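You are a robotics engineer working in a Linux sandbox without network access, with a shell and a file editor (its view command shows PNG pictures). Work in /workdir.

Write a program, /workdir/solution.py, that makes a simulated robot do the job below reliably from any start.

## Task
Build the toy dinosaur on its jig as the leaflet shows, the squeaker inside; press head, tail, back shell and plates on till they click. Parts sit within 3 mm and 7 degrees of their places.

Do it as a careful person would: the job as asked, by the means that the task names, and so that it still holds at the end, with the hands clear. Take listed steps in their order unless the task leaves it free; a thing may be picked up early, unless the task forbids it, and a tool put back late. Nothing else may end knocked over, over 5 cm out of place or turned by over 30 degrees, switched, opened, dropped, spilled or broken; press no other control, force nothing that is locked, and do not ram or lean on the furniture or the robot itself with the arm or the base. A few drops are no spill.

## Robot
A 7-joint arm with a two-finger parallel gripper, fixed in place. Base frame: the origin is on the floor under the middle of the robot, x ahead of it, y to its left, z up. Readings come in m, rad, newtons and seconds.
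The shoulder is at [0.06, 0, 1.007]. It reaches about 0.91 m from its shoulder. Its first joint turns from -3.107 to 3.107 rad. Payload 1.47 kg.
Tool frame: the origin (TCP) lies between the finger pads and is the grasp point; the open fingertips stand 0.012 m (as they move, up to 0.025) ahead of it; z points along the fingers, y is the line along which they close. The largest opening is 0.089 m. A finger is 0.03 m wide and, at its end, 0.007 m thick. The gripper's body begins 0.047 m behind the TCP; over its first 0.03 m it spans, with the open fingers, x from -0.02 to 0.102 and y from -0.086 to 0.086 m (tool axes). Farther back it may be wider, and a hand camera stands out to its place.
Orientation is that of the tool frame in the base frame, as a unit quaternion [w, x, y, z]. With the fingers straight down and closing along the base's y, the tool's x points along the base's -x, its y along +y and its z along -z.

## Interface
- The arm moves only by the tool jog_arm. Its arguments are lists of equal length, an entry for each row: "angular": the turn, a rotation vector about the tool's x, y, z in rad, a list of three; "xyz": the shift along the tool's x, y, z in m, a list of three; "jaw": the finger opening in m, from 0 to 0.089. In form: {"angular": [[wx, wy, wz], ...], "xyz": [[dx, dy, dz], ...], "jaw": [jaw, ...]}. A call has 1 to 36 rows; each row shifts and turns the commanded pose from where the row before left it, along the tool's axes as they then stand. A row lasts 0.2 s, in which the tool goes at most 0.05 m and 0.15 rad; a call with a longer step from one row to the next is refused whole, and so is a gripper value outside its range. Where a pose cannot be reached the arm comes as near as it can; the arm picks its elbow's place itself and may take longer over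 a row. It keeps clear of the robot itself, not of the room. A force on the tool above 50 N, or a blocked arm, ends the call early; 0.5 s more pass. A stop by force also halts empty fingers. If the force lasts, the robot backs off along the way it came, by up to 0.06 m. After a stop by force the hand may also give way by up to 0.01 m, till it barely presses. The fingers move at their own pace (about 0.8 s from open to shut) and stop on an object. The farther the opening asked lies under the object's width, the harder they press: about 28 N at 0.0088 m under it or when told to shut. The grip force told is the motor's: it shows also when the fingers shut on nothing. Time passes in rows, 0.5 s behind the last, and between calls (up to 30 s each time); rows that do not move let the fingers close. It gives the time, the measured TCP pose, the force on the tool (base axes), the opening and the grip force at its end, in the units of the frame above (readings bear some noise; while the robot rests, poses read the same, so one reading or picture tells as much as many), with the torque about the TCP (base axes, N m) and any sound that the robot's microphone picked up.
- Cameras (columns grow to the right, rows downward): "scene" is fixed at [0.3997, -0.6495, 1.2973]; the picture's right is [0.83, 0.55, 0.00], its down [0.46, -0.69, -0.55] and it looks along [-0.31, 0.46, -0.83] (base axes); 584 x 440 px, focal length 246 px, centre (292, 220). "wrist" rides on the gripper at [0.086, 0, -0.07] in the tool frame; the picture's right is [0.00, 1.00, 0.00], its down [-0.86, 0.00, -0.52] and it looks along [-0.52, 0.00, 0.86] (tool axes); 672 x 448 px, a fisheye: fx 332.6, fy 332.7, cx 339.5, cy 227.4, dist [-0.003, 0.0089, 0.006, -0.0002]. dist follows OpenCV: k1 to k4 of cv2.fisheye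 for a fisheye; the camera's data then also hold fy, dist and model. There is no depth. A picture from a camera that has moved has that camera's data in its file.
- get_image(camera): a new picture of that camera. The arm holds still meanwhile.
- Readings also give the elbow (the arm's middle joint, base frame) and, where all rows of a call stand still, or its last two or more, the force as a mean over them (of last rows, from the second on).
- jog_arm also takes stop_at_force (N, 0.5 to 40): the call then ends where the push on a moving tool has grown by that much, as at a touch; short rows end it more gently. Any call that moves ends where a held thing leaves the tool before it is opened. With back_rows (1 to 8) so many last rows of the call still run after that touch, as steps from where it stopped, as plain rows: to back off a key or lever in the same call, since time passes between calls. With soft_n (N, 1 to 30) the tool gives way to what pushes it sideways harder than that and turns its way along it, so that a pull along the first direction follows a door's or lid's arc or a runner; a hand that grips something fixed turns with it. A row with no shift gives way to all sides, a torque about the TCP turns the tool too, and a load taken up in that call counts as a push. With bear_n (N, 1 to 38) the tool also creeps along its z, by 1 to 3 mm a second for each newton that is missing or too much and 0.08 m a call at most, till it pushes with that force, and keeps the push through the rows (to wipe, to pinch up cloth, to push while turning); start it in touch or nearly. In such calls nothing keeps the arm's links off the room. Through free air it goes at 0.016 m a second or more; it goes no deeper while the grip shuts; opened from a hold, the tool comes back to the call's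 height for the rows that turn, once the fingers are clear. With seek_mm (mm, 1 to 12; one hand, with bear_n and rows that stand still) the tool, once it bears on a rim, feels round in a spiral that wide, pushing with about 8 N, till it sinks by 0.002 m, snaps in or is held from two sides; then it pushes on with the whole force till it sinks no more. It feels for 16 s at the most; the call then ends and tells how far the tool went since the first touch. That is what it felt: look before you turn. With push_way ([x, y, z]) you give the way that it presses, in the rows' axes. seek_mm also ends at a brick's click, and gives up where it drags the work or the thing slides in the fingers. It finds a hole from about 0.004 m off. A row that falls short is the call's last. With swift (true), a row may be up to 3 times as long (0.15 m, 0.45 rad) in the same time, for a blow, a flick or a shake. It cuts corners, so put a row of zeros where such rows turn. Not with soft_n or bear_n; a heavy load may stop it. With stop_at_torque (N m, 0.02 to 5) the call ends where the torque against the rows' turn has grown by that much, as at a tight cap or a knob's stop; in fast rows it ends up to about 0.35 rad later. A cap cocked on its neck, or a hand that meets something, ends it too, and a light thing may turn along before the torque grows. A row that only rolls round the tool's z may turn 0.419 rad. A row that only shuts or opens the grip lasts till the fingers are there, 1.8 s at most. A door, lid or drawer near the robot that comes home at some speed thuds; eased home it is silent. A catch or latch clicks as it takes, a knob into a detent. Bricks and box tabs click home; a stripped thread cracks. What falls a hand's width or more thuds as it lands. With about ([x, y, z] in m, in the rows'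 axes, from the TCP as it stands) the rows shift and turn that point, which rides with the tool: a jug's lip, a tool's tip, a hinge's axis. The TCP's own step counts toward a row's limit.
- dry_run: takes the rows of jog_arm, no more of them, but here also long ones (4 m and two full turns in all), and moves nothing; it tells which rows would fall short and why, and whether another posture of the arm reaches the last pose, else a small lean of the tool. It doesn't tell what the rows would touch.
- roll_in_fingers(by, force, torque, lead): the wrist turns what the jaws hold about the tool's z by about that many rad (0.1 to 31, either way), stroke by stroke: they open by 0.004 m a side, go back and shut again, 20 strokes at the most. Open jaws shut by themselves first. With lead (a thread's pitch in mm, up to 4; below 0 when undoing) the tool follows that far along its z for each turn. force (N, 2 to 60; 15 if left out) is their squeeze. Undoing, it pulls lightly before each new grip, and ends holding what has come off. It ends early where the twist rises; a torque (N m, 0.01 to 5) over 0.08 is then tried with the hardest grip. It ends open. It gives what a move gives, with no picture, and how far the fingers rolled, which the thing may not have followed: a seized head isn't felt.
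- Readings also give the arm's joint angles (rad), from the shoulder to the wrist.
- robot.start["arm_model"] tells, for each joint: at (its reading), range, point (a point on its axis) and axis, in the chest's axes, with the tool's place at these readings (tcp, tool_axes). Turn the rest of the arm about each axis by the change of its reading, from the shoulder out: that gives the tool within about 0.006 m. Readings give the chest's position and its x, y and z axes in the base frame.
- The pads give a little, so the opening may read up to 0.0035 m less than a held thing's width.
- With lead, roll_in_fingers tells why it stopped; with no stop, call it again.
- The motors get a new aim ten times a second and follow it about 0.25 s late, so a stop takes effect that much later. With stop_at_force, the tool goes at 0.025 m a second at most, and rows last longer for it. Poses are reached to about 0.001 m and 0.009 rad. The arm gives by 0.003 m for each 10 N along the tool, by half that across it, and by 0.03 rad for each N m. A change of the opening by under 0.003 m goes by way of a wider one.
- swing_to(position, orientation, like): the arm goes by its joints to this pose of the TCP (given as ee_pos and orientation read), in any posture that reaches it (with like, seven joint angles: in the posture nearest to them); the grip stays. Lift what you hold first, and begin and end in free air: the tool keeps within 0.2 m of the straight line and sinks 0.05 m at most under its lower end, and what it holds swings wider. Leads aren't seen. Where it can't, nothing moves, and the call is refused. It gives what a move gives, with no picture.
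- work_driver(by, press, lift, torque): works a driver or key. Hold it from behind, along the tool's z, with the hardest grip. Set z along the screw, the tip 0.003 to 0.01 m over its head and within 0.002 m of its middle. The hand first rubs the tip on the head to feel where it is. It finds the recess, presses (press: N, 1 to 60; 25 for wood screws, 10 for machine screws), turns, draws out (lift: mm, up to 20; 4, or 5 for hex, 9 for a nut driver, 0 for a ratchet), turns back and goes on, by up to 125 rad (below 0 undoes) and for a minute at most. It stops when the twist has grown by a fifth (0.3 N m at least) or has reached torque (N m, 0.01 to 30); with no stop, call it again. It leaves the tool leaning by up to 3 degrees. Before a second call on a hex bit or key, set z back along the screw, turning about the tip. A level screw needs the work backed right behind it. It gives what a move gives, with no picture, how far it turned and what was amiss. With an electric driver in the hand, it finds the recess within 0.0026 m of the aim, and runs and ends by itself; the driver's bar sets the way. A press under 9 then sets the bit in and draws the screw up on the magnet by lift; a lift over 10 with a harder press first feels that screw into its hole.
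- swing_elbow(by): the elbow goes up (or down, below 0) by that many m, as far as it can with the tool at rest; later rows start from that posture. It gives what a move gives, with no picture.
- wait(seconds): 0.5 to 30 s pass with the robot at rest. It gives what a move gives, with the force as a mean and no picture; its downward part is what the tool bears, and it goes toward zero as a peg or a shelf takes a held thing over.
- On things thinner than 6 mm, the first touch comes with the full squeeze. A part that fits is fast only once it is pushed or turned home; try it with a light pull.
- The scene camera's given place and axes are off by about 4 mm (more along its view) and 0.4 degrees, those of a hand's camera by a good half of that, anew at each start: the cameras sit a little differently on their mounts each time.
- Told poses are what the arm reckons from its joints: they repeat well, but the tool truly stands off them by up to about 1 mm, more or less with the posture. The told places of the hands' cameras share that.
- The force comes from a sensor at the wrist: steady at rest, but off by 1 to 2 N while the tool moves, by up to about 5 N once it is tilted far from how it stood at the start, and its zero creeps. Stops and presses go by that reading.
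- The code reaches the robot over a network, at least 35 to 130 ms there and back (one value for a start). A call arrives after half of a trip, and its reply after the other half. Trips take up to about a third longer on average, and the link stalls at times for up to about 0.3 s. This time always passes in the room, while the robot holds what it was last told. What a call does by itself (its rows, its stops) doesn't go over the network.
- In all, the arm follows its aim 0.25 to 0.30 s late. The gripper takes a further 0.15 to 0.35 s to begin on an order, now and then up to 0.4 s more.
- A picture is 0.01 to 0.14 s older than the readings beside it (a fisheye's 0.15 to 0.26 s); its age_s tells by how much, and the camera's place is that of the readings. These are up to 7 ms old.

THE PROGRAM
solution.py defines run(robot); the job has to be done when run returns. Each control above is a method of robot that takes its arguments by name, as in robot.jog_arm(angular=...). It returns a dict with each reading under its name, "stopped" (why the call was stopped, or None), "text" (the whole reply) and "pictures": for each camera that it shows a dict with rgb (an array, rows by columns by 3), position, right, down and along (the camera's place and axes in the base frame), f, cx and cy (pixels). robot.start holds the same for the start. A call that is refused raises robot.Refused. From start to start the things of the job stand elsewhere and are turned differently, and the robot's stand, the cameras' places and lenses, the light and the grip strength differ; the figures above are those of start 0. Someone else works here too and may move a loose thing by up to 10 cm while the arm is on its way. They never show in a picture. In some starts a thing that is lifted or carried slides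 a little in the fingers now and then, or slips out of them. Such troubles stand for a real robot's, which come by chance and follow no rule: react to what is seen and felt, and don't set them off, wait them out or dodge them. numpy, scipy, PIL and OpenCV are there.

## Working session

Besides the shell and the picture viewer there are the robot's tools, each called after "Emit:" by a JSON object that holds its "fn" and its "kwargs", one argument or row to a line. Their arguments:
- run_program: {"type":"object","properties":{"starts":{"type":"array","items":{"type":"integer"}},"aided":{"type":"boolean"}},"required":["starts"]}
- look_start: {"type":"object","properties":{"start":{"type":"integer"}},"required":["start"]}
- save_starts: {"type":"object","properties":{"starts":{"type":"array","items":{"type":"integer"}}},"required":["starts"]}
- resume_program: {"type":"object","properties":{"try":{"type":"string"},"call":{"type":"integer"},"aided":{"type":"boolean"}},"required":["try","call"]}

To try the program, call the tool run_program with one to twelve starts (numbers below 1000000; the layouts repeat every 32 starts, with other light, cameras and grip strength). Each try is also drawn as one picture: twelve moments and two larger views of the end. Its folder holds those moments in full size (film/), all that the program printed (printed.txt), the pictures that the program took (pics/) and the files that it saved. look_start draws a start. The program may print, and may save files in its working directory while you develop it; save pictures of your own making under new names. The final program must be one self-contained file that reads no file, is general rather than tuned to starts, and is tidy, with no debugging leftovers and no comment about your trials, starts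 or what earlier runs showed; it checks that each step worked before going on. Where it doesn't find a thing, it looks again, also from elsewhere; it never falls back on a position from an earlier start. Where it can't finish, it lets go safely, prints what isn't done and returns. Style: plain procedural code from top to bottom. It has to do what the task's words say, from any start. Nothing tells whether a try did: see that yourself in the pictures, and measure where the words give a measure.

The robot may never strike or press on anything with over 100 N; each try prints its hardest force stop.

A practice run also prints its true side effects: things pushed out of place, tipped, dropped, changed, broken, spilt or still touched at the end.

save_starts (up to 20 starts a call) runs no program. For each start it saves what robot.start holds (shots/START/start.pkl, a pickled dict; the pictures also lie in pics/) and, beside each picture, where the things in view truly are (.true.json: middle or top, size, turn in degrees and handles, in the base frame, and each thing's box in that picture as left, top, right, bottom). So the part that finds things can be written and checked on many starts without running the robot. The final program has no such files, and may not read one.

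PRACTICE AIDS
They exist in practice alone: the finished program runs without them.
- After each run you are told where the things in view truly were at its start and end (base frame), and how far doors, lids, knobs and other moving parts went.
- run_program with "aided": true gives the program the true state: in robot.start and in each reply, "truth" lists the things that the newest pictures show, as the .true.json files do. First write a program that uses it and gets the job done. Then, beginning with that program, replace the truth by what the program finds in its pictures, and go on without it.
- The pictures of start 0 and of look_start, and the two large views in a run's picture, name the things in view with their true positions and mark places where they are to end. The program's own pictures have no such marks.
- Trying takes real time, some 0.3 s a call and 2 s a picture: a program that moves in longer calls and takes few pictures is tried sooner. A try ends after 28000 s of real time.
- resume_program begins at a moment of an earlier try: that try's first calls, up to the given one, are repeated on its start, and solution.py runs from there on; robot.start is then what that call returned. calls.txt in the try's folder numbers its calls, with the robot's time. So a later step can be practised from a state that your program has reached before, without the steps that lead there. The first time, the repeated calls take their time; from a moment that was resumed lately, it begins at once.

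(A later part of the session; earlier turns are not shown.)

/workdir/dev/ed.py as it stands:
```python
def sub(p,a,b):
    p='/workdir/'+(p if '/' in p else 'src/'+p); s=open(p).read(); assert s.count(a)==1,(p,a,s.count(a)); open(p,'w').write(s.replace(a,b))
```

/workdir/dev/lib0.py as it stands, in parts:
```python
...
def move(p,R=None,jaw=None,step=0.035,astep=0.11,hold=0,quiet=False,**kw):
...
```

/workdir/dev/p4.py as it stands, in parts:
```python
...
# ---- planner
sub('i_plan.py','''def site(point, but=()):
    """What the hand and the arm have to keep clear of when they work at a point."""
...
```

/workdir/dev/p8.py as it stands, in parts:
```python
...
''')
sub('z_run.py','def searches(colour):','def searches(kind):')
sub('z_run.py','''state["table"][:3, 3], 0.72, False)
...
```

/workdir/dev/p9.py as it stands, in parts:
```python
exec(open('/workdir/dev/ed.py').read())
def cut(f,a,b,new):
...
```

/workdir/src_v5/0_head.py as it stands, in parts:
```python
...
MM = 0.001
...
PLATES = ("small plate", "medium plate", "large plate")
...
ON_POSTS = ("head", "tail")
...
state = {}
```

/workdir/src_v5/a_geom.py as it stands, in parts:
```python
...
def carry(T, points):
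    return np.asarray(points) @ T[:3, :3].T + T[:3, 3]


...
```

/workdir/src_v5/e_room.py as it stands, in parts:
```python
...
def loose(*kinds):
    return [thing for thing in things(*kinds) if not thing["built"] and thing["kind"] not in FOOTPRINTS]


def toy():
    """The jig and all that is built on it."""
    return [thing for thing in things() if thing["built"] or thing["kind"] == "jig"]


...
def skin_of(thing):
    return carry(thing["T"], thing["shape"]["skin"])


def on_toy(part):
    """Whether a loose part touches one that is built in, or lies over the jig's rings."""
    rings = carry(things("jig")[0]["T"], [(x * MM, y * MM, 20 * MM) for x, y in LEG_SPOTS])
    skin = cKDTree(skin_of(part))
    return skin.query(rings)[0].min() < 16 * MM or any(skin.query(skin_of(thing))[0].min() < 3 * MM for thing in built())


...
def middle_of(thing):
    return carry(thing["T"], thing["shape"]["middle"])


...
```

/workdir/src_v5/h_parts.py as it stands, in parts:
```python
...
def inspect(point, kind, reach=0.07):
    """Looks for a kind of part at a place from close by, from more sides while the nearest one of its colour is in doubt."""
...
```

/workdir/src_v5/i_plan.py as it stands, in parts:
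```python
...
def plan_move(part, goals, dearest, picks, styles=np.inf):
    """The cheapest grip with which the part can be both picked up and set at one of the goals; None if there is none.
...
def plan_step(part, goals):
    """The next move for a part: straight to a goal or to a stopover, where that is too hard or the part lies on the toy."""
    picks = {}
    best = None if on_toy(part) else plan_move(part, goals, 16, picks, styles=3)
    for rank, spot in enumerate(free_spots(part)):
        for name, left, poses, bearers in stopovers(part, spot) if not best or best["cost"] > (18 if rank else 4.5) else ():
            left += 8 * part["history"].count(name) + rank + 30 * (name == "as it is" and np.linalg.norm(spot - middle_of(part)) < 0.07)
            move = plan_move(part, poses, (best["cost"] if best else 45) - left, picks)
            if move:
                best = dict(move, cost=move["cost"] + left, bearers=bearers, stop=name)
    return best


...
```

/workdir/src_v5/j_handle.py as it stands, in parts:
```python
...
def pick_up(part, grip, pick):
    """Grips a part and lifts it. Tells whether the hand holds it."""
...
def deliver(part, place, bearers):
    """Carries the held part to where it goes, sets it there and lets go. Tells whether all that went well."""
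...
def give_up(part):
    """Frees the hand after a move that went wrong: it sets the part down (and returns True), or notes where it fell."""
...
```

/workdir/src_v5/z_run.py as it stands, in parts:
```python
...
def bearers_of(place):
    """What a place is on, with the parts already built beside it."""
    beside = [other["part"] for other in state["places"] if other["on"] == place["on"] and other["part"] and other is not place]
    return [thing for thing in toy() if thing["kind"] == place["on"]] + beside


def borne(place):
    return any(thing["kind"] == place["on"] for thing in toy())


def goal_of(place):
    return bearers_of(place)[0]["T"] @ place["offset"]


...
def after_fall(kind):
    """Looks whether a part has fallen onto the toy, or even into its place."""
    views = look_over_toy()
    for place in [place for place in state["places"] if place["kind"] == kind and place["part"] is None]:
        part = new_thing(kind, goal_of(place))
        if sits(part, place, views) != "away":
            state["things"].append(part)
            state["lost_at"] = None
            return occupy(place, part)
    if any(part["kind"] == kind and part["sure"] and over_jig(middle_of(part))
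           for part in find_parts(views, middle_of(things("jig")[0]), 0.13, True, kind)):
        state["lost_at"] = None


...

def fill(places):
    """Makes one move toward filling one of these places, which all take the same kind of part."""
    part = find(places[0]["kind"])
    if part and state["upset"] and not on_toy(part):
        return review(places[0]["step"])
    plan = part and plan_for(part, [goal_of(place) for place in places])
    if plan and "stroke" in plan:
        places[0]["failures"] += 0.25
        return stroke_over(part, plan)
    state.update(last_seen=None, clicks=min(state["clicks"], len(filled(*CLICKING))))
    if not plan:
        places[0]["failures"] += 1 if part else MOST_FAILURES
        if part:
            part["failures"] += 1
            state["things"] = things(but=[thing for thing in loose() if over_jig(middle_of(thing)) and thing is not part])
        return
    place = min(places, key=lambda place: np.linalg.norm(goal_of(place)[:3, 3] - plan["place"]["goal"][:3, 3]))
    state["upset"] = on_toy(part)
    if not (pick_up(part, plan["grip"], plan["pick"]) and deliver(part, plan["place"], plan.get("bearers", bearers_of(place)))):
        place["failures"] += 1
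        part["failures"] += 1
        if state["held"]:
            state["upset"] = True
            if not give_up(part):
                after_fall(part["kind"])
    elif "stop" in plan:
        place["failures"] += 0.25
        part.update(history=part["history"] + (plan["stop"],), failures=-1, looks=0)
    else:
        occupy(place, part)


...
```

```bash
cd /workdir && cat src/0_head.py src/h_parts.py; cat dev/t18.py
```

```text
"""Builds the toy dinosaur on its jig: legs, belly shell, squeaker, head, tail, back shell and five plates.

Everything is found with the wrist camera, by fitting the parts' shapes to the edges in its pictures. Each part is
gripped in a way that suits both where it lies and where it goes, is measured again in the hand, is set in by feel,
and is checked by sight (and by its click) before the next one is fetched.
"""
import cv2
import numpy as np
from scipy import ndimage
from scipy.spatial import ConvexHull, cKDTree
from scipy.spatial.transform import Rotation

MM = 0.001
UP = np.array([0.0, 0.0, 1.0])

# The toy, in mm. On the jig and on the shells x points to the head.
LEG_SPOTS = ((34.4, 15.7), (34.4, -15.7), (-34.4, 19.2), (-34.4, -19.2))
POST_X = 36.3
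# The places in the leaflet's order: the step, the part, what bears it, and its x, y, z and turn (degrees) on that.
PLACES = ([(0, "leg", "jig", x, y, 14.4, 0) for x, y in LEG_SPOTS]
          + [(1, "belly", "jig", 0, 0, 32.9, 0), (2, "squeaker", "belly", 0, 0, 22, 0), (3, "head", "belly", POST_X, 0, 22, 0),
             (3, "tail", "belly", -POST_X, 0, 22, 180), (4, "back", "belly", 0, 0, 31, 0)]
          + [(5, size + " plate", "back", x, 0, z, 0) for size, x, z in (
              ("small", -44.3, 28.7), ("medium", -23.1, 32), ("large", 0, 32.8), ("medium", 23.1, 32), ("small", 44.3, 28.7))])
COVERED_BY = {"leg": "belly", "belly": "back", "squeaker": "back", "head": "back", "tail": "back"}
RAIL_Y = 58.2
RAIL_SLOTS = (("medium plate", -76.1, 5.45), ("small plate", -38.05, 4.45), ("large plate", 0, 6.45),
              ("small plate", 38.05, 4.45), ("medium plate", 76.1, 5.45))
FLAT_TOPS = {"jig": [(95, 55, 0, 14)], "tray": [(148, 88, 0, 4)], "board": [(100, 85, 0, 6), (95.2, 11.1, RAIL_Y, 18)]}
# What tells one end from the other (red arrow, hole, orange top): its place and radius, and how it shows.
MARKS = {"jig": ((75.6, 0, 14.1), 6, "warmth"), "belly": ((22.0, 0, 22.2), 5.5, "warmth"),
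         "leg": ((0, 0, 28), 7.5, "darkness"), "squeaker": ((0, 0, 25), 12, "warmth")}
MARK_CONTRAST = 0.25
USUAL_MAT = np.array([-0.23, -0.13, 4.86])
PLATES = ("small plate", "medium plate", "large plate")
PLATE_EDGE = 76.5
ROUND = ("leg", "squeaker")
ON_POSTS = ("head", "tail")
TWO_WAY = PLATES + ("back",)
# A small part also fits inside a big one's outline, so the big ones get a start.
SIZE_BONUS = {"back": 0.2, "head": 0.1, "tail": 0.09}
CLICKING = PLATES + ON_POSTS + ("back",)
# For each part: how far above its seat it meets the socket, how near to its seat it is surely in, and the height on
# its axis at which fingertips press on it (mm).
SOCKETS = {"leg": (6, 3.2, 28), "belly": (10, 4.5, 27), "squeaker": (5, 2.5, 25), "head": (14, 12, 15), "tail": (14, 12, 15),
           "back": (8, 3.8, 42.3), "small plate": (11, 6.5, 29), "medium plate": (11, 6.5, 36), "large plate": (11, 6.5, 43)}
# Where a part meets a rim, it is tried this far aside (mm, along and across the camera's line).
FEELERS = ((0, 0), (1.3, 0), (-1.3, 0), (0, 1.3), (0, -1.3), (2.5, 0), (-2.5, 0), (1.5, 2), (-1.5, 2), (-1.5, -2), (1.5, -2))
PARTS_BY_COLOUR = {"teal": ("back", "head", "tail", "leg"), "red": PLATES, "black": ("squeaker",), "cream": ("belly",)}

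# Grips: a cost, the closing line's turn about the part's z and x (degrees), the x and z of the pinch, the width there,
# and how far the fingertips may reach past the pinch, the best first (mm).
GRIPS = {
    "leg": [(0, 0, 0, 0, 20, 22.5, (8, 5, 3)), (4, 0, 90, 0, 14, 28, (5,)), (4, 0, 180, 0, 8, 23.8, (6, 4))],
    "squeaker": [(0, 0, 0, 0, 18, 25.8, (6, 4.5, 3)), (4, 0, 90, 0, 12.5, 25, (5,)), (4, 0, 180, 0, 7, 25.8, (6, 4))],
    "belly": [(0, 0, 0, 0, 33, 58.6, (9, 6, 3))] + [(4, 0, roll, 0, 29, 60, (7, 4)) for roll in (-20, -10, 10, 20)],
    "back": [(0, 0, 0, 0, 14, 59, (6, 4, 2))] + [(4, 0, roll, 0, 13, 60, (5, 3)) for roll in (-14, -8, 8, 14)],
    "head": [(0, 0, 0, 0, 11, 18.3, (5, 3, 1.5)), (3.5, 0, 0, 53, 14, 27, (9, 6, 3))]
            + [(4, 0, roll, 53, 14, 27.4, (6, 3)) for roll in (-20, -10, 10, 20)],
    "tail": [(0, 0, 0, 0, 11, 18.6, (5, 3, 1.5)), (3.5, 0, 0, 42, 8, 15, (5, 3))]
            + [(4, 0, roll, 42, 8, 15.2, (3, 1.5)) for roll in (-10, 10)] + [(4, spin, 0, 0, 11, 18.8, (5, 3)) for spin in (-20, 20)],
    "small plate": [(0, 0, 0, 0, 17.6, 10, (5, 3.6, 2.5)), (2.5, 90, 0, 0, 17.6, 15.8, (4, 2.5)), (6, 0, 90, 0, 14.5, 29, (3,))],
    "medium plate": [(0, 0, 0, 0, 20.4, 10, (7, 5, 3)), (2.5, 90, 0, 0, 20.4, 19.2, (4, 2.5)), (6, 0, 90, 0, 18, 36, (3,))],
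    "large plate": [(0, 0, 0, 0, 23.2, 10, (9, 6, 3)), (2.5, 90, 0, 0, 23.2, 22.2, (4, 2.5)), (6, 0, 90, 0, 21.5, 43, (3,))],
}
# Where along its x (mm) a long part that has rolled over is gripped; at the first of these it is rolled back.
WAISTS = {"head": (22, 53), "tail": (30, 45), "belly": (0, 33, -33), "back": (0, 33, -33)}
STROKE = 0.023
# Ways to touch a part with the shut fingertips: the hand's tilt (rad), and the spot along them (mm) that touches.
TOUCHES = ((0, 0), (0, 5), (0, -5), (0, 9), (0, -9), (0.3, -12), (0.3, -9), (0.55, -13), (0.8, -14))
# Where the fingers can't follow a part all the way in, they may let go higher: heights (mm) and their costs.
LET_GO = {"head": ((4.5, 0),), "tail": ((4.5, 0),), "leg": ((0, 0), (2, 1)), "squeaker": ((0, 0), (2, 1)),
          **{plate: ((0, 0), (2, 0.6), (4, 1.4)) for plate in PLATES}}
LET_GO_ON_TABLE = ((0, 0), (5, 3), (12, 6))
# The hand keeps this much farther (mm) from the leaflet and from built parts that a touch would upset.
KEEP_OFF = {"leaflet": 8, "head": 4, "tail": 4, **dict.fromkeys(PLATES, 1.5)}

# What the big things look like from above: a colour between an outer and an inner oblong (half sizes and y, in mm).
FOOTPRINTS = {"leaflet": [("pale", (208, 15, 15), (0, 0, 0)), ("mat", (235, 22, -5), (214, 50, 46))],
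              "tray": [("yellow", (154, 94, 0), (142, 82, 0)), ("pale", (135, 75, 0), (0, 0, 0))],
              "board": [("pale", (98, 83, 0), (0, 0, 0)), ("mat", (115, 100, 0), (103, 88, 0))],
              "jig": [("pale", (93, 53, 0), (0, 0, 0)), ("mat", (110, 70, 0), (98, 58, 0))]}

# The robot.
UPPER_ARM, FOREARM, WRIST_OFFSET, HAND_LENGTH = 0.2977, 0.3512, 0.076, 0.247
UPPER_ARM_BEND, FOREARM_BEND = 0.1773, 0.2225
SHOULDER_HEIGHT = 0.267
WIDE_OPEN = 0.089
SEEN_BOXES = 6
HAND_SLACK = np.array([0, 0] + [3] * 10) * MM
FLOOR_SLACK = np.array([-0.4, 0] + [3] * 10) * MM
MOUNT_DOUBT = np.array([0.004, 0.004, 0.005, 0.008, 0.008, 0.008])
VIEW_DOUBT = np.array([0.3, 0.3, 1.2]) * MM

# Maps of the room.
CELL, MAP_CELLS = 0.005, 520
TRAVEL_HEIGHT = 0.06

MOST_FAILURES, MOST_MOVES = 8, 70

state = {}


# ---------------------------------------------------------------- finding the loose parts

def draw(mask, outlines, value):
    for outline in outlines:
        cv2.fillConvexPoly(mask, cv2.convexHull(np.round(16 * outline).astype(np.int32)), value, cv2.LINE_8, 4)
    return mask


def without(view, group, colour):
    """The view with those pixels left out in which these things hide the table or show this colour."""
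    outlines = []
    for thing in group:
        if thing["kind"] == "leaflet":
            outlines.append(skin_of(thing))
        elif thing["shape"]["colour"] == colour or colour == "black" and thing["kind"] == "leg" and thing["built"]:
            outlines += [carry(thing["T"], slab) for slab in thing["shape"]["slabs"]]
        elif colour == "black" and thing["kind"] == "jig":
            outlines += [carry(thing["T"], turned([(16, 14), (16, 20)], x, y)[0] * MM) for x, y in LEG_SPOTS]
        elif colour == "red" and thing["kind"] in ("jig", "belly"):
            outlines.append(carry(thing["T"], oval(7, 7, MARKS[thing["kind"]][0][2], MARKS[thing["kind"]][0][0]) * MM))
    covered = draw(np.zeros(view["open"].shape, np.uint8), [pixels(view, outline) for outline in outlines], 1)
    return dict(view, open=view["open"] * (1 - cv2.dilate(covered, np.ones((5, 5)))))


def patch_round(views, colour, spot, reach, cell):
    """One colour of each view, laid onto a level square round a spot."""
    grid = map_points(cell, 2 * int(reach / cell), spot[:2], spot[2])
    layers, shown = seen_from_above(views, [view["maps"][colour] for view in views], grid)
    return {"corner": grid[0, 0], "cell": cell, "layers": layers, "counted": 0.2 + 0.8 * shown,
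            "eyes": [camera_of(view)[:3, 3] for view in views]}


def overlap(shape, T, patch, search):
    """How well a shape's silhouettes match a patch (0 to 1) after the best level shift, and the shifted pose."""
    corner, cell = patch["corner"], patch["cell"]
    steps, rim, both, either = int(search / cell), int(0.005 / cell), 0, 1e-6
    slabs = [carry(T, slab) for slab in shape["slabs"]]
    for eye, layer, counted in zip(patch["eyes"], patch["layers"], patch["counted"]):
        outlines = [((eye + (slab - eye) * (corner[2] - eye[2]) / (slab[:, 2:] - eye[2]) - corner) / cell)[:, 1::-1] for slab in slabs]
        low, high = np.vstack(outlines).min(0).astype(int) - rim, np.vstack(outlines).max(0).astype(int) + rim + 2
        if low.min() < steps or high.max() + steps > len(layer):
            continue
        inside = draw(np.zeros((high - low)[::-1], np.float32), [outline - low for outline in outlines], 1)
        inside = (inside + cv2.erode(inside, cv2.getStructuringElement(cv2.MORPH_CROSS, (3, 3)))) / 2
        around = cv2.dilate(inside, np.ones((2 * rim + 1,) * 2)) - inside
        window = np.s_[low[1] - steps:high[1] + steps, low[0] - steps:high[0] + steps]
        both = both + cv2.matchTemplate(layer[window], inside, cv2.TM_CCORR)
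        either = either + cv2.matchTemplate(counted[window], inside, cv2.TM_CCORR) + cv2.matchTemplate(layer[window], around, cv2.TM_CCORR)
    scores = np.zeros((2 * steps + 1,) * 2) + both / either
    best = np.unravel_index(scores.argmax(), scores.shape)
    return scores[best], shifted(T, np.append(np.subtract(best, steps) * cell, 0))


def resting(shape, R, spot, floor):
    """The pose of a part that is turned by R, has its middle over a spot and touches a floor."""
    return pose(np.append((spot - R @ shape["middle"])[:2], floor - np.min(shape["skin"] @ R[2])), R)


def ways_to_lie(kind, odd):
    """The rotations in which a part commonly rests or, with odd, those in which it rests after a fall."""
    if kind in ROUND:
        ways = [(46, 0, 360, 30)] if odd else [(0, 0, 1, 1), (17, 0, 360, 45), (90, 0, 180, 15)]
    elif kind in PLATES:
        ways = ([(0, 111, 360, 15), (45, 0, 360, 20), (125, 0, 360, 20)] if odd else
                [(0, 0, 180, 15), (90, 0, 360, 15), (0, PLATE_EDGE, 360, 15)])
    else:
        yaws = 360 if kind in ("head", "tail") else 180
        ways = [(180, 0, yaws, 10), (90, 0, 360, 10), (-90, 0, yaws, 10)] if odd else [(0, 0, yaws, 10)]
        ways += [(152, 0, 360, 10)] if odd and kind == "back" else []
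    return [[turn(UP * np.radians(yaw)) @ turn(np.radians([roll, pitch, 0])) for yaw in range(0, yaws, step)]
            for roll, pitch, yaws, step in ways]


def floors_near(spot):
    """The heights on which a part near this spot may stand: flat tops, the slots of the board's rail, and the toy."""
    near = spot + np.array([(x, y, 0) for x in (-0.015, 0, 0.015) for y in (-0.015, 0, 0.015)])
    flats, tops = floor_under(near), height_map(built())[map_cells(near)]
    slots = [thing["T"][2, 3] + 8 * MM for thing in things("board") if flats.max() > thing["T"][2, 3] + 17 * MM]
    return np.unique(np.round(np.concatenate([flats, slots, np.round(tops[tops > 0] / 0.008) * 0.008]), 3))


def polish(shape, T, patch):
    """Turns and lifts a guessed part step by step for as long as its silhouettes match better."""
    best = overlap(shape, T, patch, 0)
    for size in (0.35, 0.15):
        for _ in range(5):
            pivot = pose(carry(best[1], shape["middle"]))
            steps = [sign * size * x for x in np.diag([0, 0, 0.02, 1, 1, 1])[2:] for sign in (1, -1)]
            better = max((overlap(shape, nudge(pivot, x) @ best[1], patch, 0.008) for x in steps), key=lambda match: match[0])
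            if better[0] < best[0] + 0.005:
                break
            best = better
    return best


def guesses(kinds, views, spot, closely, odd):
    """The part that best explains the colour at a spot, for each kind and way of lying, the likeliest first."""
    def guess(kind, score, T, odd):
        return new_thing(kind, T, score + SIZE_BONUS.get(kind, 0) * ramp(score, 0.2, 0.5) - 0.05 * odd)

    found, leaders, floors = [], [], floors_near(spot)
    for kind in kinds:
        shape = state["shapes"][kind]
        cell, search = max(0.0008 if closely else 0.0012, shape["radius"] / 40), 0.7 * shape["radius"]
        patch = patch_round(views, shape["colour"], spot, 2 * shape["radius"] + search + 0.03, cell)
        for rotations in ways_to_lie(kind, odd):
            matches = [max((overlap(shape, resting(shape, R, spot, floor), patch, search) for R in rotations),
                           key=lambda match: match[0]) for floor in floors]
            found += [guess(kind, *match, odd) for match in matches]
            leaders.append((max(found[-len(floors):], key=quality_of), patch))
    best = max(found, key=quality_of)
    if closely and best["quality"] > 0.3 and (best["quality"] < 0.68 + SIZE_BONUS.get(best["kind"], 0) or len(floors) > 1):
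        for thing, patch in sorted(leaders, key=lambda leader: -leader[0]["quality"])[:4]:
            found.append(guess(thing["kind"], *polish(thing["shape"], thing["T"], patch), True))
    return sorted(found, key=quality_of, reverse=True)


def rests(part):
    """Whether a part neither floats or leans on nothing nor sinks into the toy or a flat top (but for the rail's slots)."""
    skin = skin_of(part)
    floors = floor_under(skin)
    slotted = np.where(floors > state["table_height"] + 17 * MM, state["table_height"] + 8 * MM, floors)
    others = surroundings(middle_of(part), loose(part["kind"]))[:, :3]
    for thing in built() if part["kind"] not in ("belly", "back") and np.linalg.norm(middle_of(part) - middle_of(toy()[0])) < 0.2 else ():
        points = carry(inverse(part["T"]), skin_of(thing))
        for faces in (ConvexHull(slab).equations for slab in part["shape"]["slabs"]):
            if np.sum(np.max(points @ faces[:, :3].T + faces[:, 3], 1) < -3 * MM) > 8:
                return False
    stands = np.min(skin[:, 2] - floors) < 3.5 * MM and not (part["kind"] in WAISTS and 0.15 < lean(part["T"]) < 0.7)
    propped = np.any(cKDTree(skin).query(others, distance_upper_bound=4 * MM)[0] < 1)
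    return np.mean(skin[:, 2] < slotted - 2.5 * MM) < 0.06 and (stands or propped)


def settled(shape, T):
    """The pose of a plate that lies quite flat on its face or its edge, if this pose is close to such a one."""
    middle, edge = carry(T, shape["middle"]), np.radians(PLATE_EDGE)
    for up in ((0, 1, 0), (0, -1, 0), (np.sin(edge), 0, np.cos(edge)), (-np.sin(edge), 0, np.cos(edge))):
        flat = resting(shape, turn(shortest_turn(T[:3, :3] @ up, UP)) @ T[:3, :3], middle, floor_under(middle[None])[0])
        if T[2, :3] @ up > 0.99 and np.abs(carry(flat, shape["points"]) - carry(T, shape["points"])).max() < 1.8 * MM:
            return flat
    return T


def fit_part(guess, views, screens):
    """Fits a guessed part to the edges, as resting flat unless a leaning pose fits clearly better."""
    def attempt(T, doubt, widths=(5, 3, 2, 1.5, 1, 1)):
        motion, quality = fit([(shape, T)], views, doubt, widths=widths, screens=screens)
        return quality, motion @ T

    kind, shape, sway = guess["kind"], guess["shape"], 0.005 / guess["shape"]["radius"]
    anyhow = np.array([0.003, 0.003, 0.004, sway, sway, sway])
    flat, free = attempt(guess["T"], [0.003, 0.003, 0.0002, 1e-4, 1e-4, sway]), attempt(guess["T"], anyhow)
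    for _ in range(2 if max(flat[0], free[0]) < 0.6 else 0):
        free = max(free, attempt(free[1], 2 * anyhow, (12, 9, 7, 5, 4, 3, 2, 1.5, 1, 1)), key=lambda match: match[0])
    quality, T = free if free[0] > flat[0] + 0.05 or 0.1 < lean(guess["T"]) < 1.5 else flat
    T = settled(shape, T) if kind in PLATES else T
    patch = patch_round(views, shape["colour"], carry(T, shape["middle"]), 2 * shape["radius"] + 0.02, max(0.0006, shape["radius"] / 60))
    return new_thing(kind, T, (quality + overlap(shape, T, patch, 0)[0]) * (0.5 if rests(dict(guess, T=T)) else 0.3))


def in_sight(point, view):
    """Whether a view shows a point, with neither the hand, the leaflet nor the toy in the way."""
    return (sample(view["open"], pixels(view, point[None]))[0] > 0.99
            and not screened(point, camera_of(view)[:3, 3], things("leaflet") + toy()))


def recognise(kinds, views, spot, closely):
    """The part at a spot. Seen closely, it is fitted to its edges and told from its look-alikes."""
    screens, found, fitted = members(things("board", "tray") + toy()), [], []
    for odd in (False, True):
        new = guesses(kinds, views, spot, closely, odd)
        found = sorted(found + new, key=quality_of, reverse=True)
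        if closely and found[0]["quality"] > 0.35:
            fitted += [fit_part(guess, views, screens) for guess in new[:6] if guess["quality"] > found[0]["quality"] - 0.15 - 0.1 * odd]
        if max(map(quality_of, fitted or found)) > 0.7:
            break
    likeness = {thing["kind"]: thing["quality"] for thing in found[::-1]}
    if not fitted:
        return dict(found[0], likeness=likeness)
    best = max(fitted, key=quality_of)
    best["sure"] = (best["quality"] > 0.6 and sum(in_sight(middle_of(best), view) for view in views) > 1
                    and all(other["quality"] < best["quality"] - 0.04 for other in fitted if other["kind"] != best["kind"]))
    if best["kind"] in ROUND or best["kind"] in MARKS and lean(best["T"]) < 1:
        T, vote = right_way_round(best["kind"], best["T"], views)
        best = dict(best if T is best["T"] else fit_part(dict(best, T=T), views, screens), sure=best["sure"] and vote > 0.4)
    return dict(best, likeness=likeness, fitted=True)


def wanted(kinds):
    """How many places for these kinds of part are still empty."""
    return sum(place["part"] is None and place["kind"] in kinds for place in state["places"])


def colour_heat(views, colour, grid):
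    """How strongly the views agree on a colour at each point of two stacked grids; the upper one needs them all."""
    layers, shown = seen_from_above(views, [view["maps"][colour] for view in views], grid)
    low, high = np.split(layers.sum(0) / np.maximum(shown.sum(0), min(len(views), 2)), 2)
    return cv2.GaussianBlur(np.vstack([low, (2 * high - 1).clip(0)]), (0, 0), 4 if colour == "cream" else 1)


def find_parts(views, middle, reach, closely, sought=None):
    """Brings what is known of the loose parts round a point up to date with these views. Returns the parts seen.

    On the jig and on the toy, only the sought kind of part is looked for.
    """
    grid = np.vstack([map_points(0.003, 2 * int(reach / 0.003), middle[:2])] * 2)
    spots, seen = grid.reshape(-1, 3), []
    low, high = np.split(spots, 2)
    low[:, 2], high[:, 2] = floor_under(low) + 0.012, cv2.dilate(height_map(built()), np.ones((3, 3)))[map_cells(high)] + 0.01
    region = on_table(grid, 0.01) & (np.linalg.norm(grid[..., :2] - middle[:2], axis=2) < reach) & (grid[..., 2] > state["table_height"])
    at_toy = over_jig(grid) | (np.arange(len(grid)) >= len(grid) // 2)[:, None]
    for colour, kinds in sorted(PARTS_BY_COLOUR.items()):
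        old, needed, new = loose(*kinds), [kind for kind in kinds if wanted([kind])], []
        left = [without(view, things(but=old), colour) for view in views]
        heat = colour_heat(left, colour, grid) * (region & (~at_toy | (sought in needed)))
        for _ in range(16 if needed else 0):
            spot = spots[heat.argmax()]
            if heat.max() < (0.2 if colour in ("red", "black") else 0.3):
                break
            showing = [view for view in left if sample(view["open"], pixels(view, spot[None]))[0] > 0.99] or left
            nearest = sorted(showing, key=lambda view: np.linalg.norm(camera_of(view)[:3, 3] - spot))[:4]
            part = recognise([sought] if at_toy.flat[heat.argmax()] else needed, nearest, spot, closely)
            heat[np.linalg.norm(grid - spot, axis=2) < (0.05 if colour == "cream" else 0.014)] = 0
            least = 0.3 if not closely else 0.55 if over_jig(middle_of(part)) else 0.45
            if part["quality"] > least and on_table(middle_of(part), 0):
                new.append(part)
                left = [without(view, [part], colour) for view in left]
                heat[cKDTree(skin_of(part)[:, :2]).query(grid[..., :2], distance_upper_bound=0.012)[0] < 1] = 0
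        for thing in old:
            place = middle_of(thing)
            same = [part for part in new if np.linalg.norm(place - middle_of(part)) < 0.5 * thing["shape"]["radius"] + 0.005]
            searched = np.linalg.norm((place - middle)[:2]) < reach - 0.01 and (thing["kind"] == sought or not over_jig(place))
            if same or searched and (sum(in_sight(place, view) for view in views) > 1 or closely and over_jig(place)):
                state["things"] = things(but=[thing])
            for part in same:
                part.update({key: thing[key] for key in ("looks", "history", "failures")})
        if closely and sum(thing["sure"] for thing in loose(*kinds) + new) >= wanted(kinds):
            new = [part for part in new if part["sure"] or part["quality"] > 0.6]
        state["things"] += new
        seen += new
    return seen


def inspect(point, kind, reach=0.07):
    """Looks for a kind of part at a place from close by, from more sides while the nearest one of its colour is in doubt."""
    set_jaw(WIDE_OPEN)
    views, part, colour = [], None, state["shapes"][kind]["colour"]
    for count in range(4):
        lying = part is not None and part["kind"] in ROUND and lean(part["T"]) >= 1
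        ends = np.arctan2(*part["T"][1::-1, 2]) + np.pi * count if lying else None
        view = look_at(point, () if lying else views, distance=0.13 + reach, azimuth=ends)
        views += [view] if view else []
        if count and views:
            seen = [thing for thing in find_parts(views, point, reach, True, kind) if thing["shape"]["colour"] == colour]
            part = min(seen, key=lambda thing: np.linalg.norm(middle_of(thing) - point), default=None)
            if part is None and count > 1 or part and part["sure"]:
                break
            point = point if part is None else middle_of(part)
    if part:
        part["looks"] += 1
    state.update(last_seen=part, last_views=views)
    return part
exec(open('/workdir/dev/t8.py').read().split("if __name__")[0])
import re
tags={}
for f in sorted(glob.glob('/workdir/runs/0[23][0-9]_start*/trace.txt')):
    t=f.split('/')[-2]
    if int(t[:3]) in(22,24,26,29,30,34) and 'built' in open(f.replace('trace','printed')).read(): tags[int(t.split('start')[1])%32]=t
if sys.argv[1]=='0': print('missing',[k for k in range(32) if k not in tags])
for lay,tag in sorted(tags.items())[int(sys.argv[1])::2]:
    for l in open(f'/workdir/runs/{tag}/trace.txt'):
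        m=re.match(r'\d+s c\d+ v(\d+) plan_step (\w+ plate|back|tail) (.*)',l)
        if not m: continue
        L,V=restore(tag,[int(m.group(1))]) if 'L' not in globals() or cur!=tag else (L,None)
        if V is None:
            for p in state['places']: p['part']=None
            getview(L,int(m.group(1)))
            for t in things(): t.setdefault('history',t.get('stops',()))
            for t in built():
                p=min((p for p in state['places'] if p['kind']==t['kind'] and not p['part']),key=lambda p:0 if t['kind'] not in PLATES+('leg',) else np.linalg.norm((things(p['on'])[0]['T']@p['offset'])[:3,3]-t['T'][:3,3])); p['part']=t
        cur=tag
        c=loose(m.group(2))
        if not c: continue
        part=min(c,key=lambda t:np.linalg.norm((middle_of(t)-state['tool'][:3,3])[:2]))
        d=cKDTree(np.vstack([skin_of(t) for t in built()])[:,:2]).query(skin_of(part)[:,:2])[0].min()*1000
        if d>55: continue
        goals=[goal_of([p for p in state['places'] if not p['part']][0])]
        print(lay,m.group(2)[:5],f'd{d:.0f} L{np.degrees(lean(part["T"])):.0f}',m.group(3).split(' m')[0],'|',desc(plan_step(part,goals)),flush=True)
```

```bash
cd /workdir && ls runs | tail -15; ls runs/036_start421; cat dev/t8.py; cat dev/trace.py | head -120
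```

```text
035_start368
035_start372
035_start375
035_start379
035_start382
036_start416
036_start417
036_start418
036_start419
036_start420
036_start421
036_start422
036_start423
036_start424
036_start425
calls.txt
film
film.png
pics
printed.txt
solution.py
exec(open('/workdir/dev/vt.py').read())
def desc(p):
    if not p: return 'NONE'
    g=p['grip']; tl=lambda T:np.degrees(np.arccos(-T[2,2].clip(-1,1)))
    return f"{p.get('stop','')} c{p['cost']:.1f}(p{p['pick']['cost']:.1f} q{p['place']['cost']:.1f}) y{g['style']} s{g['pinch'][0]*1000:.0f} d{(tip_reach(g['width'])-g['pinch'][2])*1000:.0f} t{tl(p['pick']['tool']):.0f}/{tl(p['place']['tool']):.0f} m{(p['pick']['opening']-g['width'])*500:.0f}"
def restore(tag,ns):
    L=runlog(tag); V=[getview(L,n) for n in ns]
    for t in things(): t.setdefault('history',t.get('stops',()))
    for t in built():
        p=min((p for p in state['places'] if p['kind']==t['kind'] and not p['part']),key=lambda p:0 if t['kind'] not in PLATES+('leg',) else np.linalg.norm((things(p['on'])[0]['T']@p['offset'])[:3,3]-t['T'][:3,3])); p['part']=t
    return L,V
def truths(v,near,r=0.15): return [(KIND[x['name']],(np.array(x['centre'])*1000).round().tolist(),x['tilt']) for x in v['truth'] if np.linalg.norm(x['centre']-near)<r and KIND[x['name']] not in FOOTPRINTS]
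if __name__=='__main__':
    L,V=restore('022_start8',[127,128]); t0=time.time(); seen=find_parts(V,np.array([.728,.345,.745]),0.07,True); print([brief(t) for t in seen],time.time()-t0)
    part=seen[-1]; print(desc(plan_step(part,[goal_of([p for p in state['places'] if not p['part']][0])])),time.time()-t0)
    L,V=restore('022_start5',[56,57]); t0=time.time(); print([brief(t) for t in find_parts(V,np.array([.464,.283,.75]),0.07,True)],time.time()-t0)
    import re
    l=[x for x in open('/workdir/runs/022_start29/trace.txt') if 'head' in x or 'inspect teal' in x]
    print(''.join(x[:130]+'\n' for x in l[4:12]))


# dev tracing
import pickle, time
cv2.setNumThreads(1)
np.set_printoptions(precision=1,suppress=True,linewidth=220)
KIND={'figure jig':'jig','cream belly shell':'belly','dinosaur leg':'leg','black squeaker':'squeaker','dinosaur head':'head','dinosaur tail':'tail','teal back shell':'back','small red back plate':'small plate','medium red back plate':'medium plate','large red back plate':'large plate','white parts board':'board','tray of dinosaur shells':'tray','dinosaur leaflet':'leaflet'}
LOG={'views':[],'n':0,'t':0,'calls':-1}; TF=open('trace.txt','w')
def say(*a): print(f"{LOG['t']:.0f}s c{LOG['calls']} v{len(LOG['views'])}",*a,file=TF,flush=True)
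def brief(t): return None if not t else f"{t['kind']} {middle_of(t)*1000} q{t['quality']:.2f} L{np.degrees(lean(t['T'])):.0f}{' r%.0f'%np.degrees(roll_of(t['T'])) if t['kind'] in WAISTS and lean(t['T'])>0.2 else ''} h{np.degrees(heading(t['T'])):.0f}{'' if t['sure'] else ' UNSURE'}"
def slim(): return [{k:v for k,v in t.items() if k not in('shape','views')} for t in state['things']]
def wrapf(name,after=None,before=None):
    f=globals()[name]
    def g(*a,**k):
        pre=before(*a,**k) if before else None
        r=f(*a,**k)
        if after:
            m=after(r,pre,*a,**k)
            if m is not None: say(name,m)
        return r
    globals()[name]=g
def _n(r,pre,reply):
    LOG['t']=reply.get('time_s',LOG['t']); LOG['calls']+=1; LOG['last']=dict(LOG.get('last',{}),**{k:v for k,v in reply.items() if k!='pictures'})
    if reply.get('heard'): say('HEARD',reply['heard'])
    if reply.get('stopped') and 'changed by as much' not in reply['stopped']: say('STOPPED',reply['stopped'][:150])
wrapf('note',_n)
def _v(r,pre,picture,tool,gap):
    r['n']=len(LOG['views'])
    LOG['views'].append({'picture':dict(picture,rgb=cv2.imencode('.png',picture['rgb'])[1]),'tool':tool,'gap':gap,'joints':state['joints'],'things':slim(),'mount_fix':state['mount_fix'],'truth':LOG['last'].get('truth')})
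wrapf('make_view',_v)
def tdiff(t):
    tr=[x for x in (LOG['last'].get('truth') or []) if t and np.linalg.norm(middle_of(t)-x['centre'])<0.02 and KIND[x['name']] not in FOOTPRINTS]
    x=min(tr,key=lambda x:np.linalg.norm(middle_of(t)-x['centre']),default=None)
    return '' if x is None else f" truth {KIND[x['name']] if KIND[x['name']]!=t['kind'] else ''}{(middle_of(t)-x['centre'])*1000} L{x['tilt']}"
wrapf('calibrate',lambda r,p,v:f"{r} {brief(things('jig')[0])} mount {state['mount_fix'][:3,3]*1000}")
wrapf('inspect',lambda r,p,point,colour,reach=0.07:f"{colour.split()[0]} {point*1000} r{reach} -> {brief(r)} views {len(state['last_views'])}{tdiff(r)}")
def desc(p):
    if not p: return 'NONE'
    g=p['grip']; tl=lambda T:np.degrees(np.arccos(-T[2,2].clip(-1,1)))
    return f"{'STAGE-'+p['stop'].replace(' ','')+' ' if 'stop' in p else ''}c{p['cost']:.1f}(p{p['pick']['cost']:.1f} q{p['place']['cost']:.1f}) y{g['style']} s{g['pinch'][0]*1000:.0f} d{(tip_reach(g['width'])-g['pinch'][2])*1000:.0f} t{tl(p['pick']['tool']):.0f}/{tl(p['place']['tool']):.0f} m{(p['pick']['opening']-g['width'])*500:.0f}"
wrapf('plan_step',lambda r,p,part,goals:part['kind']+' '+desc(r))
wrapf('travel',lambda r,p,T,j:None if r else 'NOROUTE' if LOG['calls']==p else f"FAILED miss {miss(T)*1000:.1f} goal {T[:3,3]*1000} j {j} at {state['joints']}",lambda *a:LOG['calls'])
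wrapf('look_at',lambda r,p,point,*a,**k:None if r else f"NO VIEW {point*1000}")
wrapf('has_stayed',lambda r,p,part:None if r and np.linalg.norm(middle_of(part)-p)<0.001 else f"{r} {(middle_of(part)-p)*1000}",lambda part:middle_of(part))
wrapf('come_down',lambda r,p,tool,o:'FAILED at %.1f'%((state['tool'][2,3]-tool[2,3])*1000) if r is None else None if r is tool and miss(tool)<0.001 else f"floor {(r[2,3]-tool[2,3])*1000:.1f} miss {(state['tool'][:3,3]-r[:3,3])*1000}")
wrapf('pick_up',lambda r,p,part,g,pick:f"{r} gap {LOG.pop('shut',-1):.1f}/{g['width']*1000:.1f}")
def _m(r,pre,part,view,s):
    d=part['in_hand']@inverse(pre); m=carry(pre,part['shape']['middle'])
    LOG['m']=f"hand q{r:.2f} {(carry(d,m)-m)*1000} {np.degrees(turn_vector(d))}"
    T=state['tool']@part['in_hand']; LOG['m']+=tdiff(dict(part,T=T))
wrapf('measure_in_hand',_m,lambda part,v,s:part['in_hand'])
wrapf('aim',lambda r,p,part,goal,b:f"{LOG.get('m')} goal {None if r is None else (r[:3,3]-goal[:3,3])*1000}")
def _p(r,pre,d,f):
    h=state['held']; LOG['push']=LOG.get('push','')+f" {f}N:{(pre-state['tool'][2,3])*1000:.1f}{'' if r else '!'}"
wrapf('push_down',_p,lambda d,f:state['tool'][2,3])
def _s(r,pre,part,goal,seen,b): return f"{'FAILED' if r is None else 'ok'} short {short_of(part,goal if r is None else r)*1000:.1f} F{LOG['last']['force']}{LOG.pop('push','')}"
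wrapf('set_in',_s,lambda *a:LOG.pop('push',''))
wrapf('hover',lambda r,p,part,g,h,a=(0,0):None if r else f"BLOCKED h{h*1000:.0f} short {short_of(part,g)*1000-8:.1f} F{LOG['last']['force']}")
wrapf('deliver',lambda r,p,*a:None if r or state['gap']<0.003 else f"FAILED gap {state['gap']*1000:.1f}")
wrapf('give_up',lambda r,p,*a:'set down' if r else f"LOST {p['kind']}",lambda part:part)
wrapf('press',lambda r,p,part:f"{part['kind']} {state['clicks']>p}{LOG.pop('push','')}",lambda *a:(LOG.pop('push',''),state['clicks'])[1])
wrapf('plan_drag',lambda r,p,part:None if not r else f"{r['stroke']*1000} tilt {np.degrees(np.arccos(-r['tool'][2,2])):.0f} c{r['cost']:.1f}")
wrapf('stroke_over',lambda r,p,part,s:f"{LOG.pop('push','')} moved {LOG.pop('slid','')}",lambda *a:LOG.pop('push',''))
wrapf('slide',lambda r,p,T,**k:LOG.update(slid=f"{np.linalg.norm(state['tool'][:3,3]-p)*1000:.0f} F{LOG['last']['force']}") if k.get('bear_n') else None,lambda *a,**k:state['tool'][:3,3])
wrapf('set_jaw',lambda r,p,o:LOG.update(shut=state['gap']*1000) if o==0 else None)
wrapf('colour_shown',lambda r,p,*a:LOG.update(cs=r))
wrapf('sits',lambda r,p,part,place,v:None if r=='away' and not part['built'] else f"{place['kind']} {r}{'' if part['built'] else ' ADOPT'} {(inverse(goal_of(place))@part['T'])[:3,3]*1000} {np.degrees(wrap(heading(part['T'])-heading(goal_of(place)))) if place['kind'] not in ROUND else 0:.1f} cs{LOG.pop('cs',-1):.2f}")
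wrapf('locate',lambda r,p,b,v,s:'FAILED '+b[0]['kind'] if r is None else None)
wrapf('overview',lambda r,p,m:'')
wrapf('after_fall',lambda r,p,k:' | '.join(brief(t)+tdiff(t) for t in loose() if over_jig(middle_of(t))) or None)
class TimeUp(Exception): pass
def _limit(*a):
    if LOG['t']>globals().get('LIMIT',1700): raise TimeUp
wrapf('look_at',None,lambda *a,**k:_limit())
_run=run
def run(robot):
    LOG['start']={k:v for k,v in robot.start.items()}
    try: _run(robot)
    except TimeUp: print('TIME LIMIT')
    finally:
        say('END cpu',time.process_time(),'MB',__import__('resource').getrusage(0).ru_maxrss//1024,[(p['kind'],p['failures']) for p in state['places'] if p['failures']])
        LOG.update(table={k:state.get(k) for k in('table','table_size','walls')}); LOG.pop('last'); pickle.dump(LOG,open('log.pkl','wb'))
```

View /workdir/runs/036_start421/film.png

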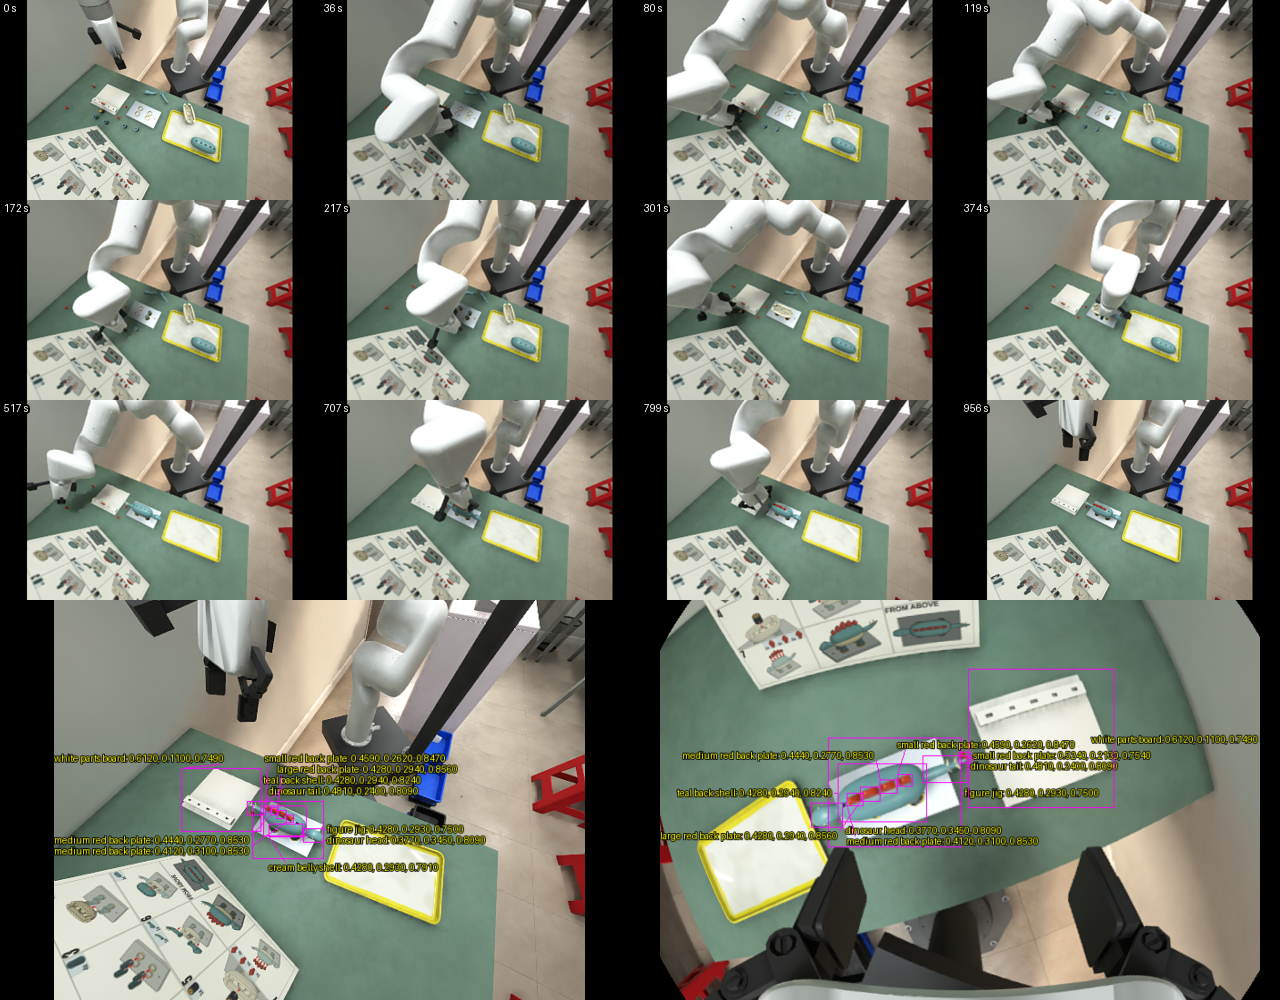

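```bash
cd /workdir && cat dev/ed.py && cat > /tmp/e1.py <<'EOF'
exec(open('/workdir/dev/ed.py').read())
sub('i_plan.py','''    """The next move for a part: straight to a goal or to a stopover, where that is too hard or the part lies on the toy."""
    picks = {}
    best = None if on_toy(part) else plan_move(part, goals, 16, picks, styles=3)
''','''    """The next move for a part: straight to a goal, or to a stopover where it has no goal yet, none in easy reach, or lies on the toy."""
    picks = {}
    best = None if on_toy(part) or not goals else plan_move(part, goals, 16, picks, styles=3)
''')
sub('z_run.py','''if place["kind"] == kind and place["part"] is None]:
        part = new_thing''','''if place["kind"] == kind and place["part"] is None and borne(place)]:
        part = new_thing''')
sub('z_run.py','''def fill(places):
''','''def move(part, plan, bearers):
    """Carries a part as planned. Tells whether it got there; the hand is empty afterward in any case."""
    state.update(last_seen=None, upset=on_toy(part))
    if pick_up(part, plan["grip"], plan["pick"]) and deliver(part, plan["place"], bearers):
        if "stop" in plan:
            part.update(history=part["history"] + (plan["stop"],), failures=-1, looks=0)
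        return True
    part["failures"] += 1
    if state["held"]:
        state["upset"] = True
        if not give_up(part):
            after_fall(part["kind"])
    return False


def make_room(place):
    """Sets aside the plates that would be out of reach once a head or a tail hangs over them."""
    def shaded(part):
        return shade.query(skin_of(part)[:, :2])[0].min() < 18 * MM

    shade = cKDTree(carry(goal_of(place), state["shapes"][place["kind"]]["skin"])[:, :2])
    for point, kind in [(middle_of(part), part["kind"]) for part in loose(*PLATES) if shaded(part)]:
        for _ in range(3):
            part = inspect(point, kind)
            plan = part and shaded(part) and plan_step(part, [])
            if not plan or move(part, plan, plan["bearers"]):
                break


def fill(places):
''')
sub('z_run.py','''    state["upset"] = on_toy(part)
    if not (pick_up(part, plan["grip"], plan["pick"]) and deliver(part, plan["place"], plan.get("bearers", bearers_of(place)))):
        place["failures"] += 1
        part["failures"] += 1
        if state["held"]:
            state["upset"] = True
            if not give_up(part):
                after_fall(part["kind"])
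    elif "stop" in plan:
        place["failures"] += 0.25
        part.update(history=part["history"] + (plan["stop"],), failures=-1, looks=0)
    else:
''','''    if not move(part, plan, plan.get("bearers", bearers_of(place))):
        place["failures"] += 1
    elif "stop" in plan:
        place["failures"] += 0.25
    else:
''')
sub('z_run.py','''        try:
            fill([''','''        try:
            if empty[0]["kind"] in ON_POSTS:
                make_room(empty[0])
            fill([''')
EOF
python3 /tmp/e1.py && diff -r src src_v5 | head -100; ./mk.sh dev/trace.py; awk 'length>140' src/*.py
```

```text
def sub(p,a,b):
    p='/workdir/'+(p if '/' in p else 'src/'+p); s=open(p).read(); assert s.count(a)==1,(p,a,s.count(a)); open(p,'w').write(s.replace(a,b))
diff -r src/i_plan.py src_v5/i_plan.py
254c254
<     """The next move for a part: straight to a goal, or to a stopover where it has no goal yet, none in easy reach, or lies on the toy."""
---
>     """The next move for a part: straight to a goal or to a stopover, where that is too hard or the part lies on the toy."""
256c256
<     best = None if on_toy(part) or not goals else plan_move(part, goals, 16, picks, styles=3)
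---
>     best = None if on_toy(part) else plan_move(part, goals, 16, picks, styles=3)
diff -r src/z_run.py src_v5/z_run.py
185c185
<     for place in [place for place in state["places"] if place["kind"] == kind and place["part"] is None and borne(place)]:
---
>     for place in [place for place in state["places"] if place["kind"] == kind and place["part"] is None]:
208,236d207
< def move(part, plan, bearers):
<     """Carries a part as planned. Tells whether it got there; the hand is empty afterward in any case."""
<     state.update(last_seen=None, upset=on_toy(part))
<     if pick_up(part, plan["grip"], plan["pick"]) and deliver(part, plan["place"], bearers):
<         if "stop" in plan:
<             part.update(history=part["history"] + (plan["stop"],), failures=-1, looks=0)
<         return True
<     part["failures"] += 1
<     if state["held"]:
<         state["upset"] = True
<         if not give_up(part):
<             after_fall(part["kind"])
<     return False
< 
< 
< def make_room(place):
<     """Sets aside the plates that would be out of reach once a head or a tail hangs over them."""
<     def shaded(part):
<         return shade.query(skin_of(part)[:, :2])[0].min() < 18 * MM
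< 
<     shade = cKDTree(carry(goal_of(place), state["shapes"][place["kind"]]["skin"])[:, :2])
<     for point, kind in [(middle_of(part), part["kind"]) for part in loose(*PLATES) if shaded(part)]:
<         for _ in range(3):
<             part = inspect(point, kind)
<             plan = part and shaded(part) and plan_step(part, [])
<             if not plan or move(part, plan, plan["bearers"]):
<                 break
< 
< 
254c225,226
<     if not move(part, plan, plan.get("bearers", bearers_of(place))):
---
>     state["upset"] = on_toy(part)
>     if not (pick_up(part, plan["grip"], plan["pick"]) and deliver(part, plan["place"], plan.get("bearers", bearers_of(place)))):
255a228,232
>         part["failures"] += 1
>         if state["held"]:
>             state["upset"] = True
>             if not give_up(part):
>                 after_fall(part["kind"])
257a235
>         part.update(history=part["history"] + (plan["stop"],), failures=-1, looks=0)
270,271d247
<             if empty[0]["kind"] in ON_POSTS:
<                 make_room(empty[0])
2326 solution.py
```

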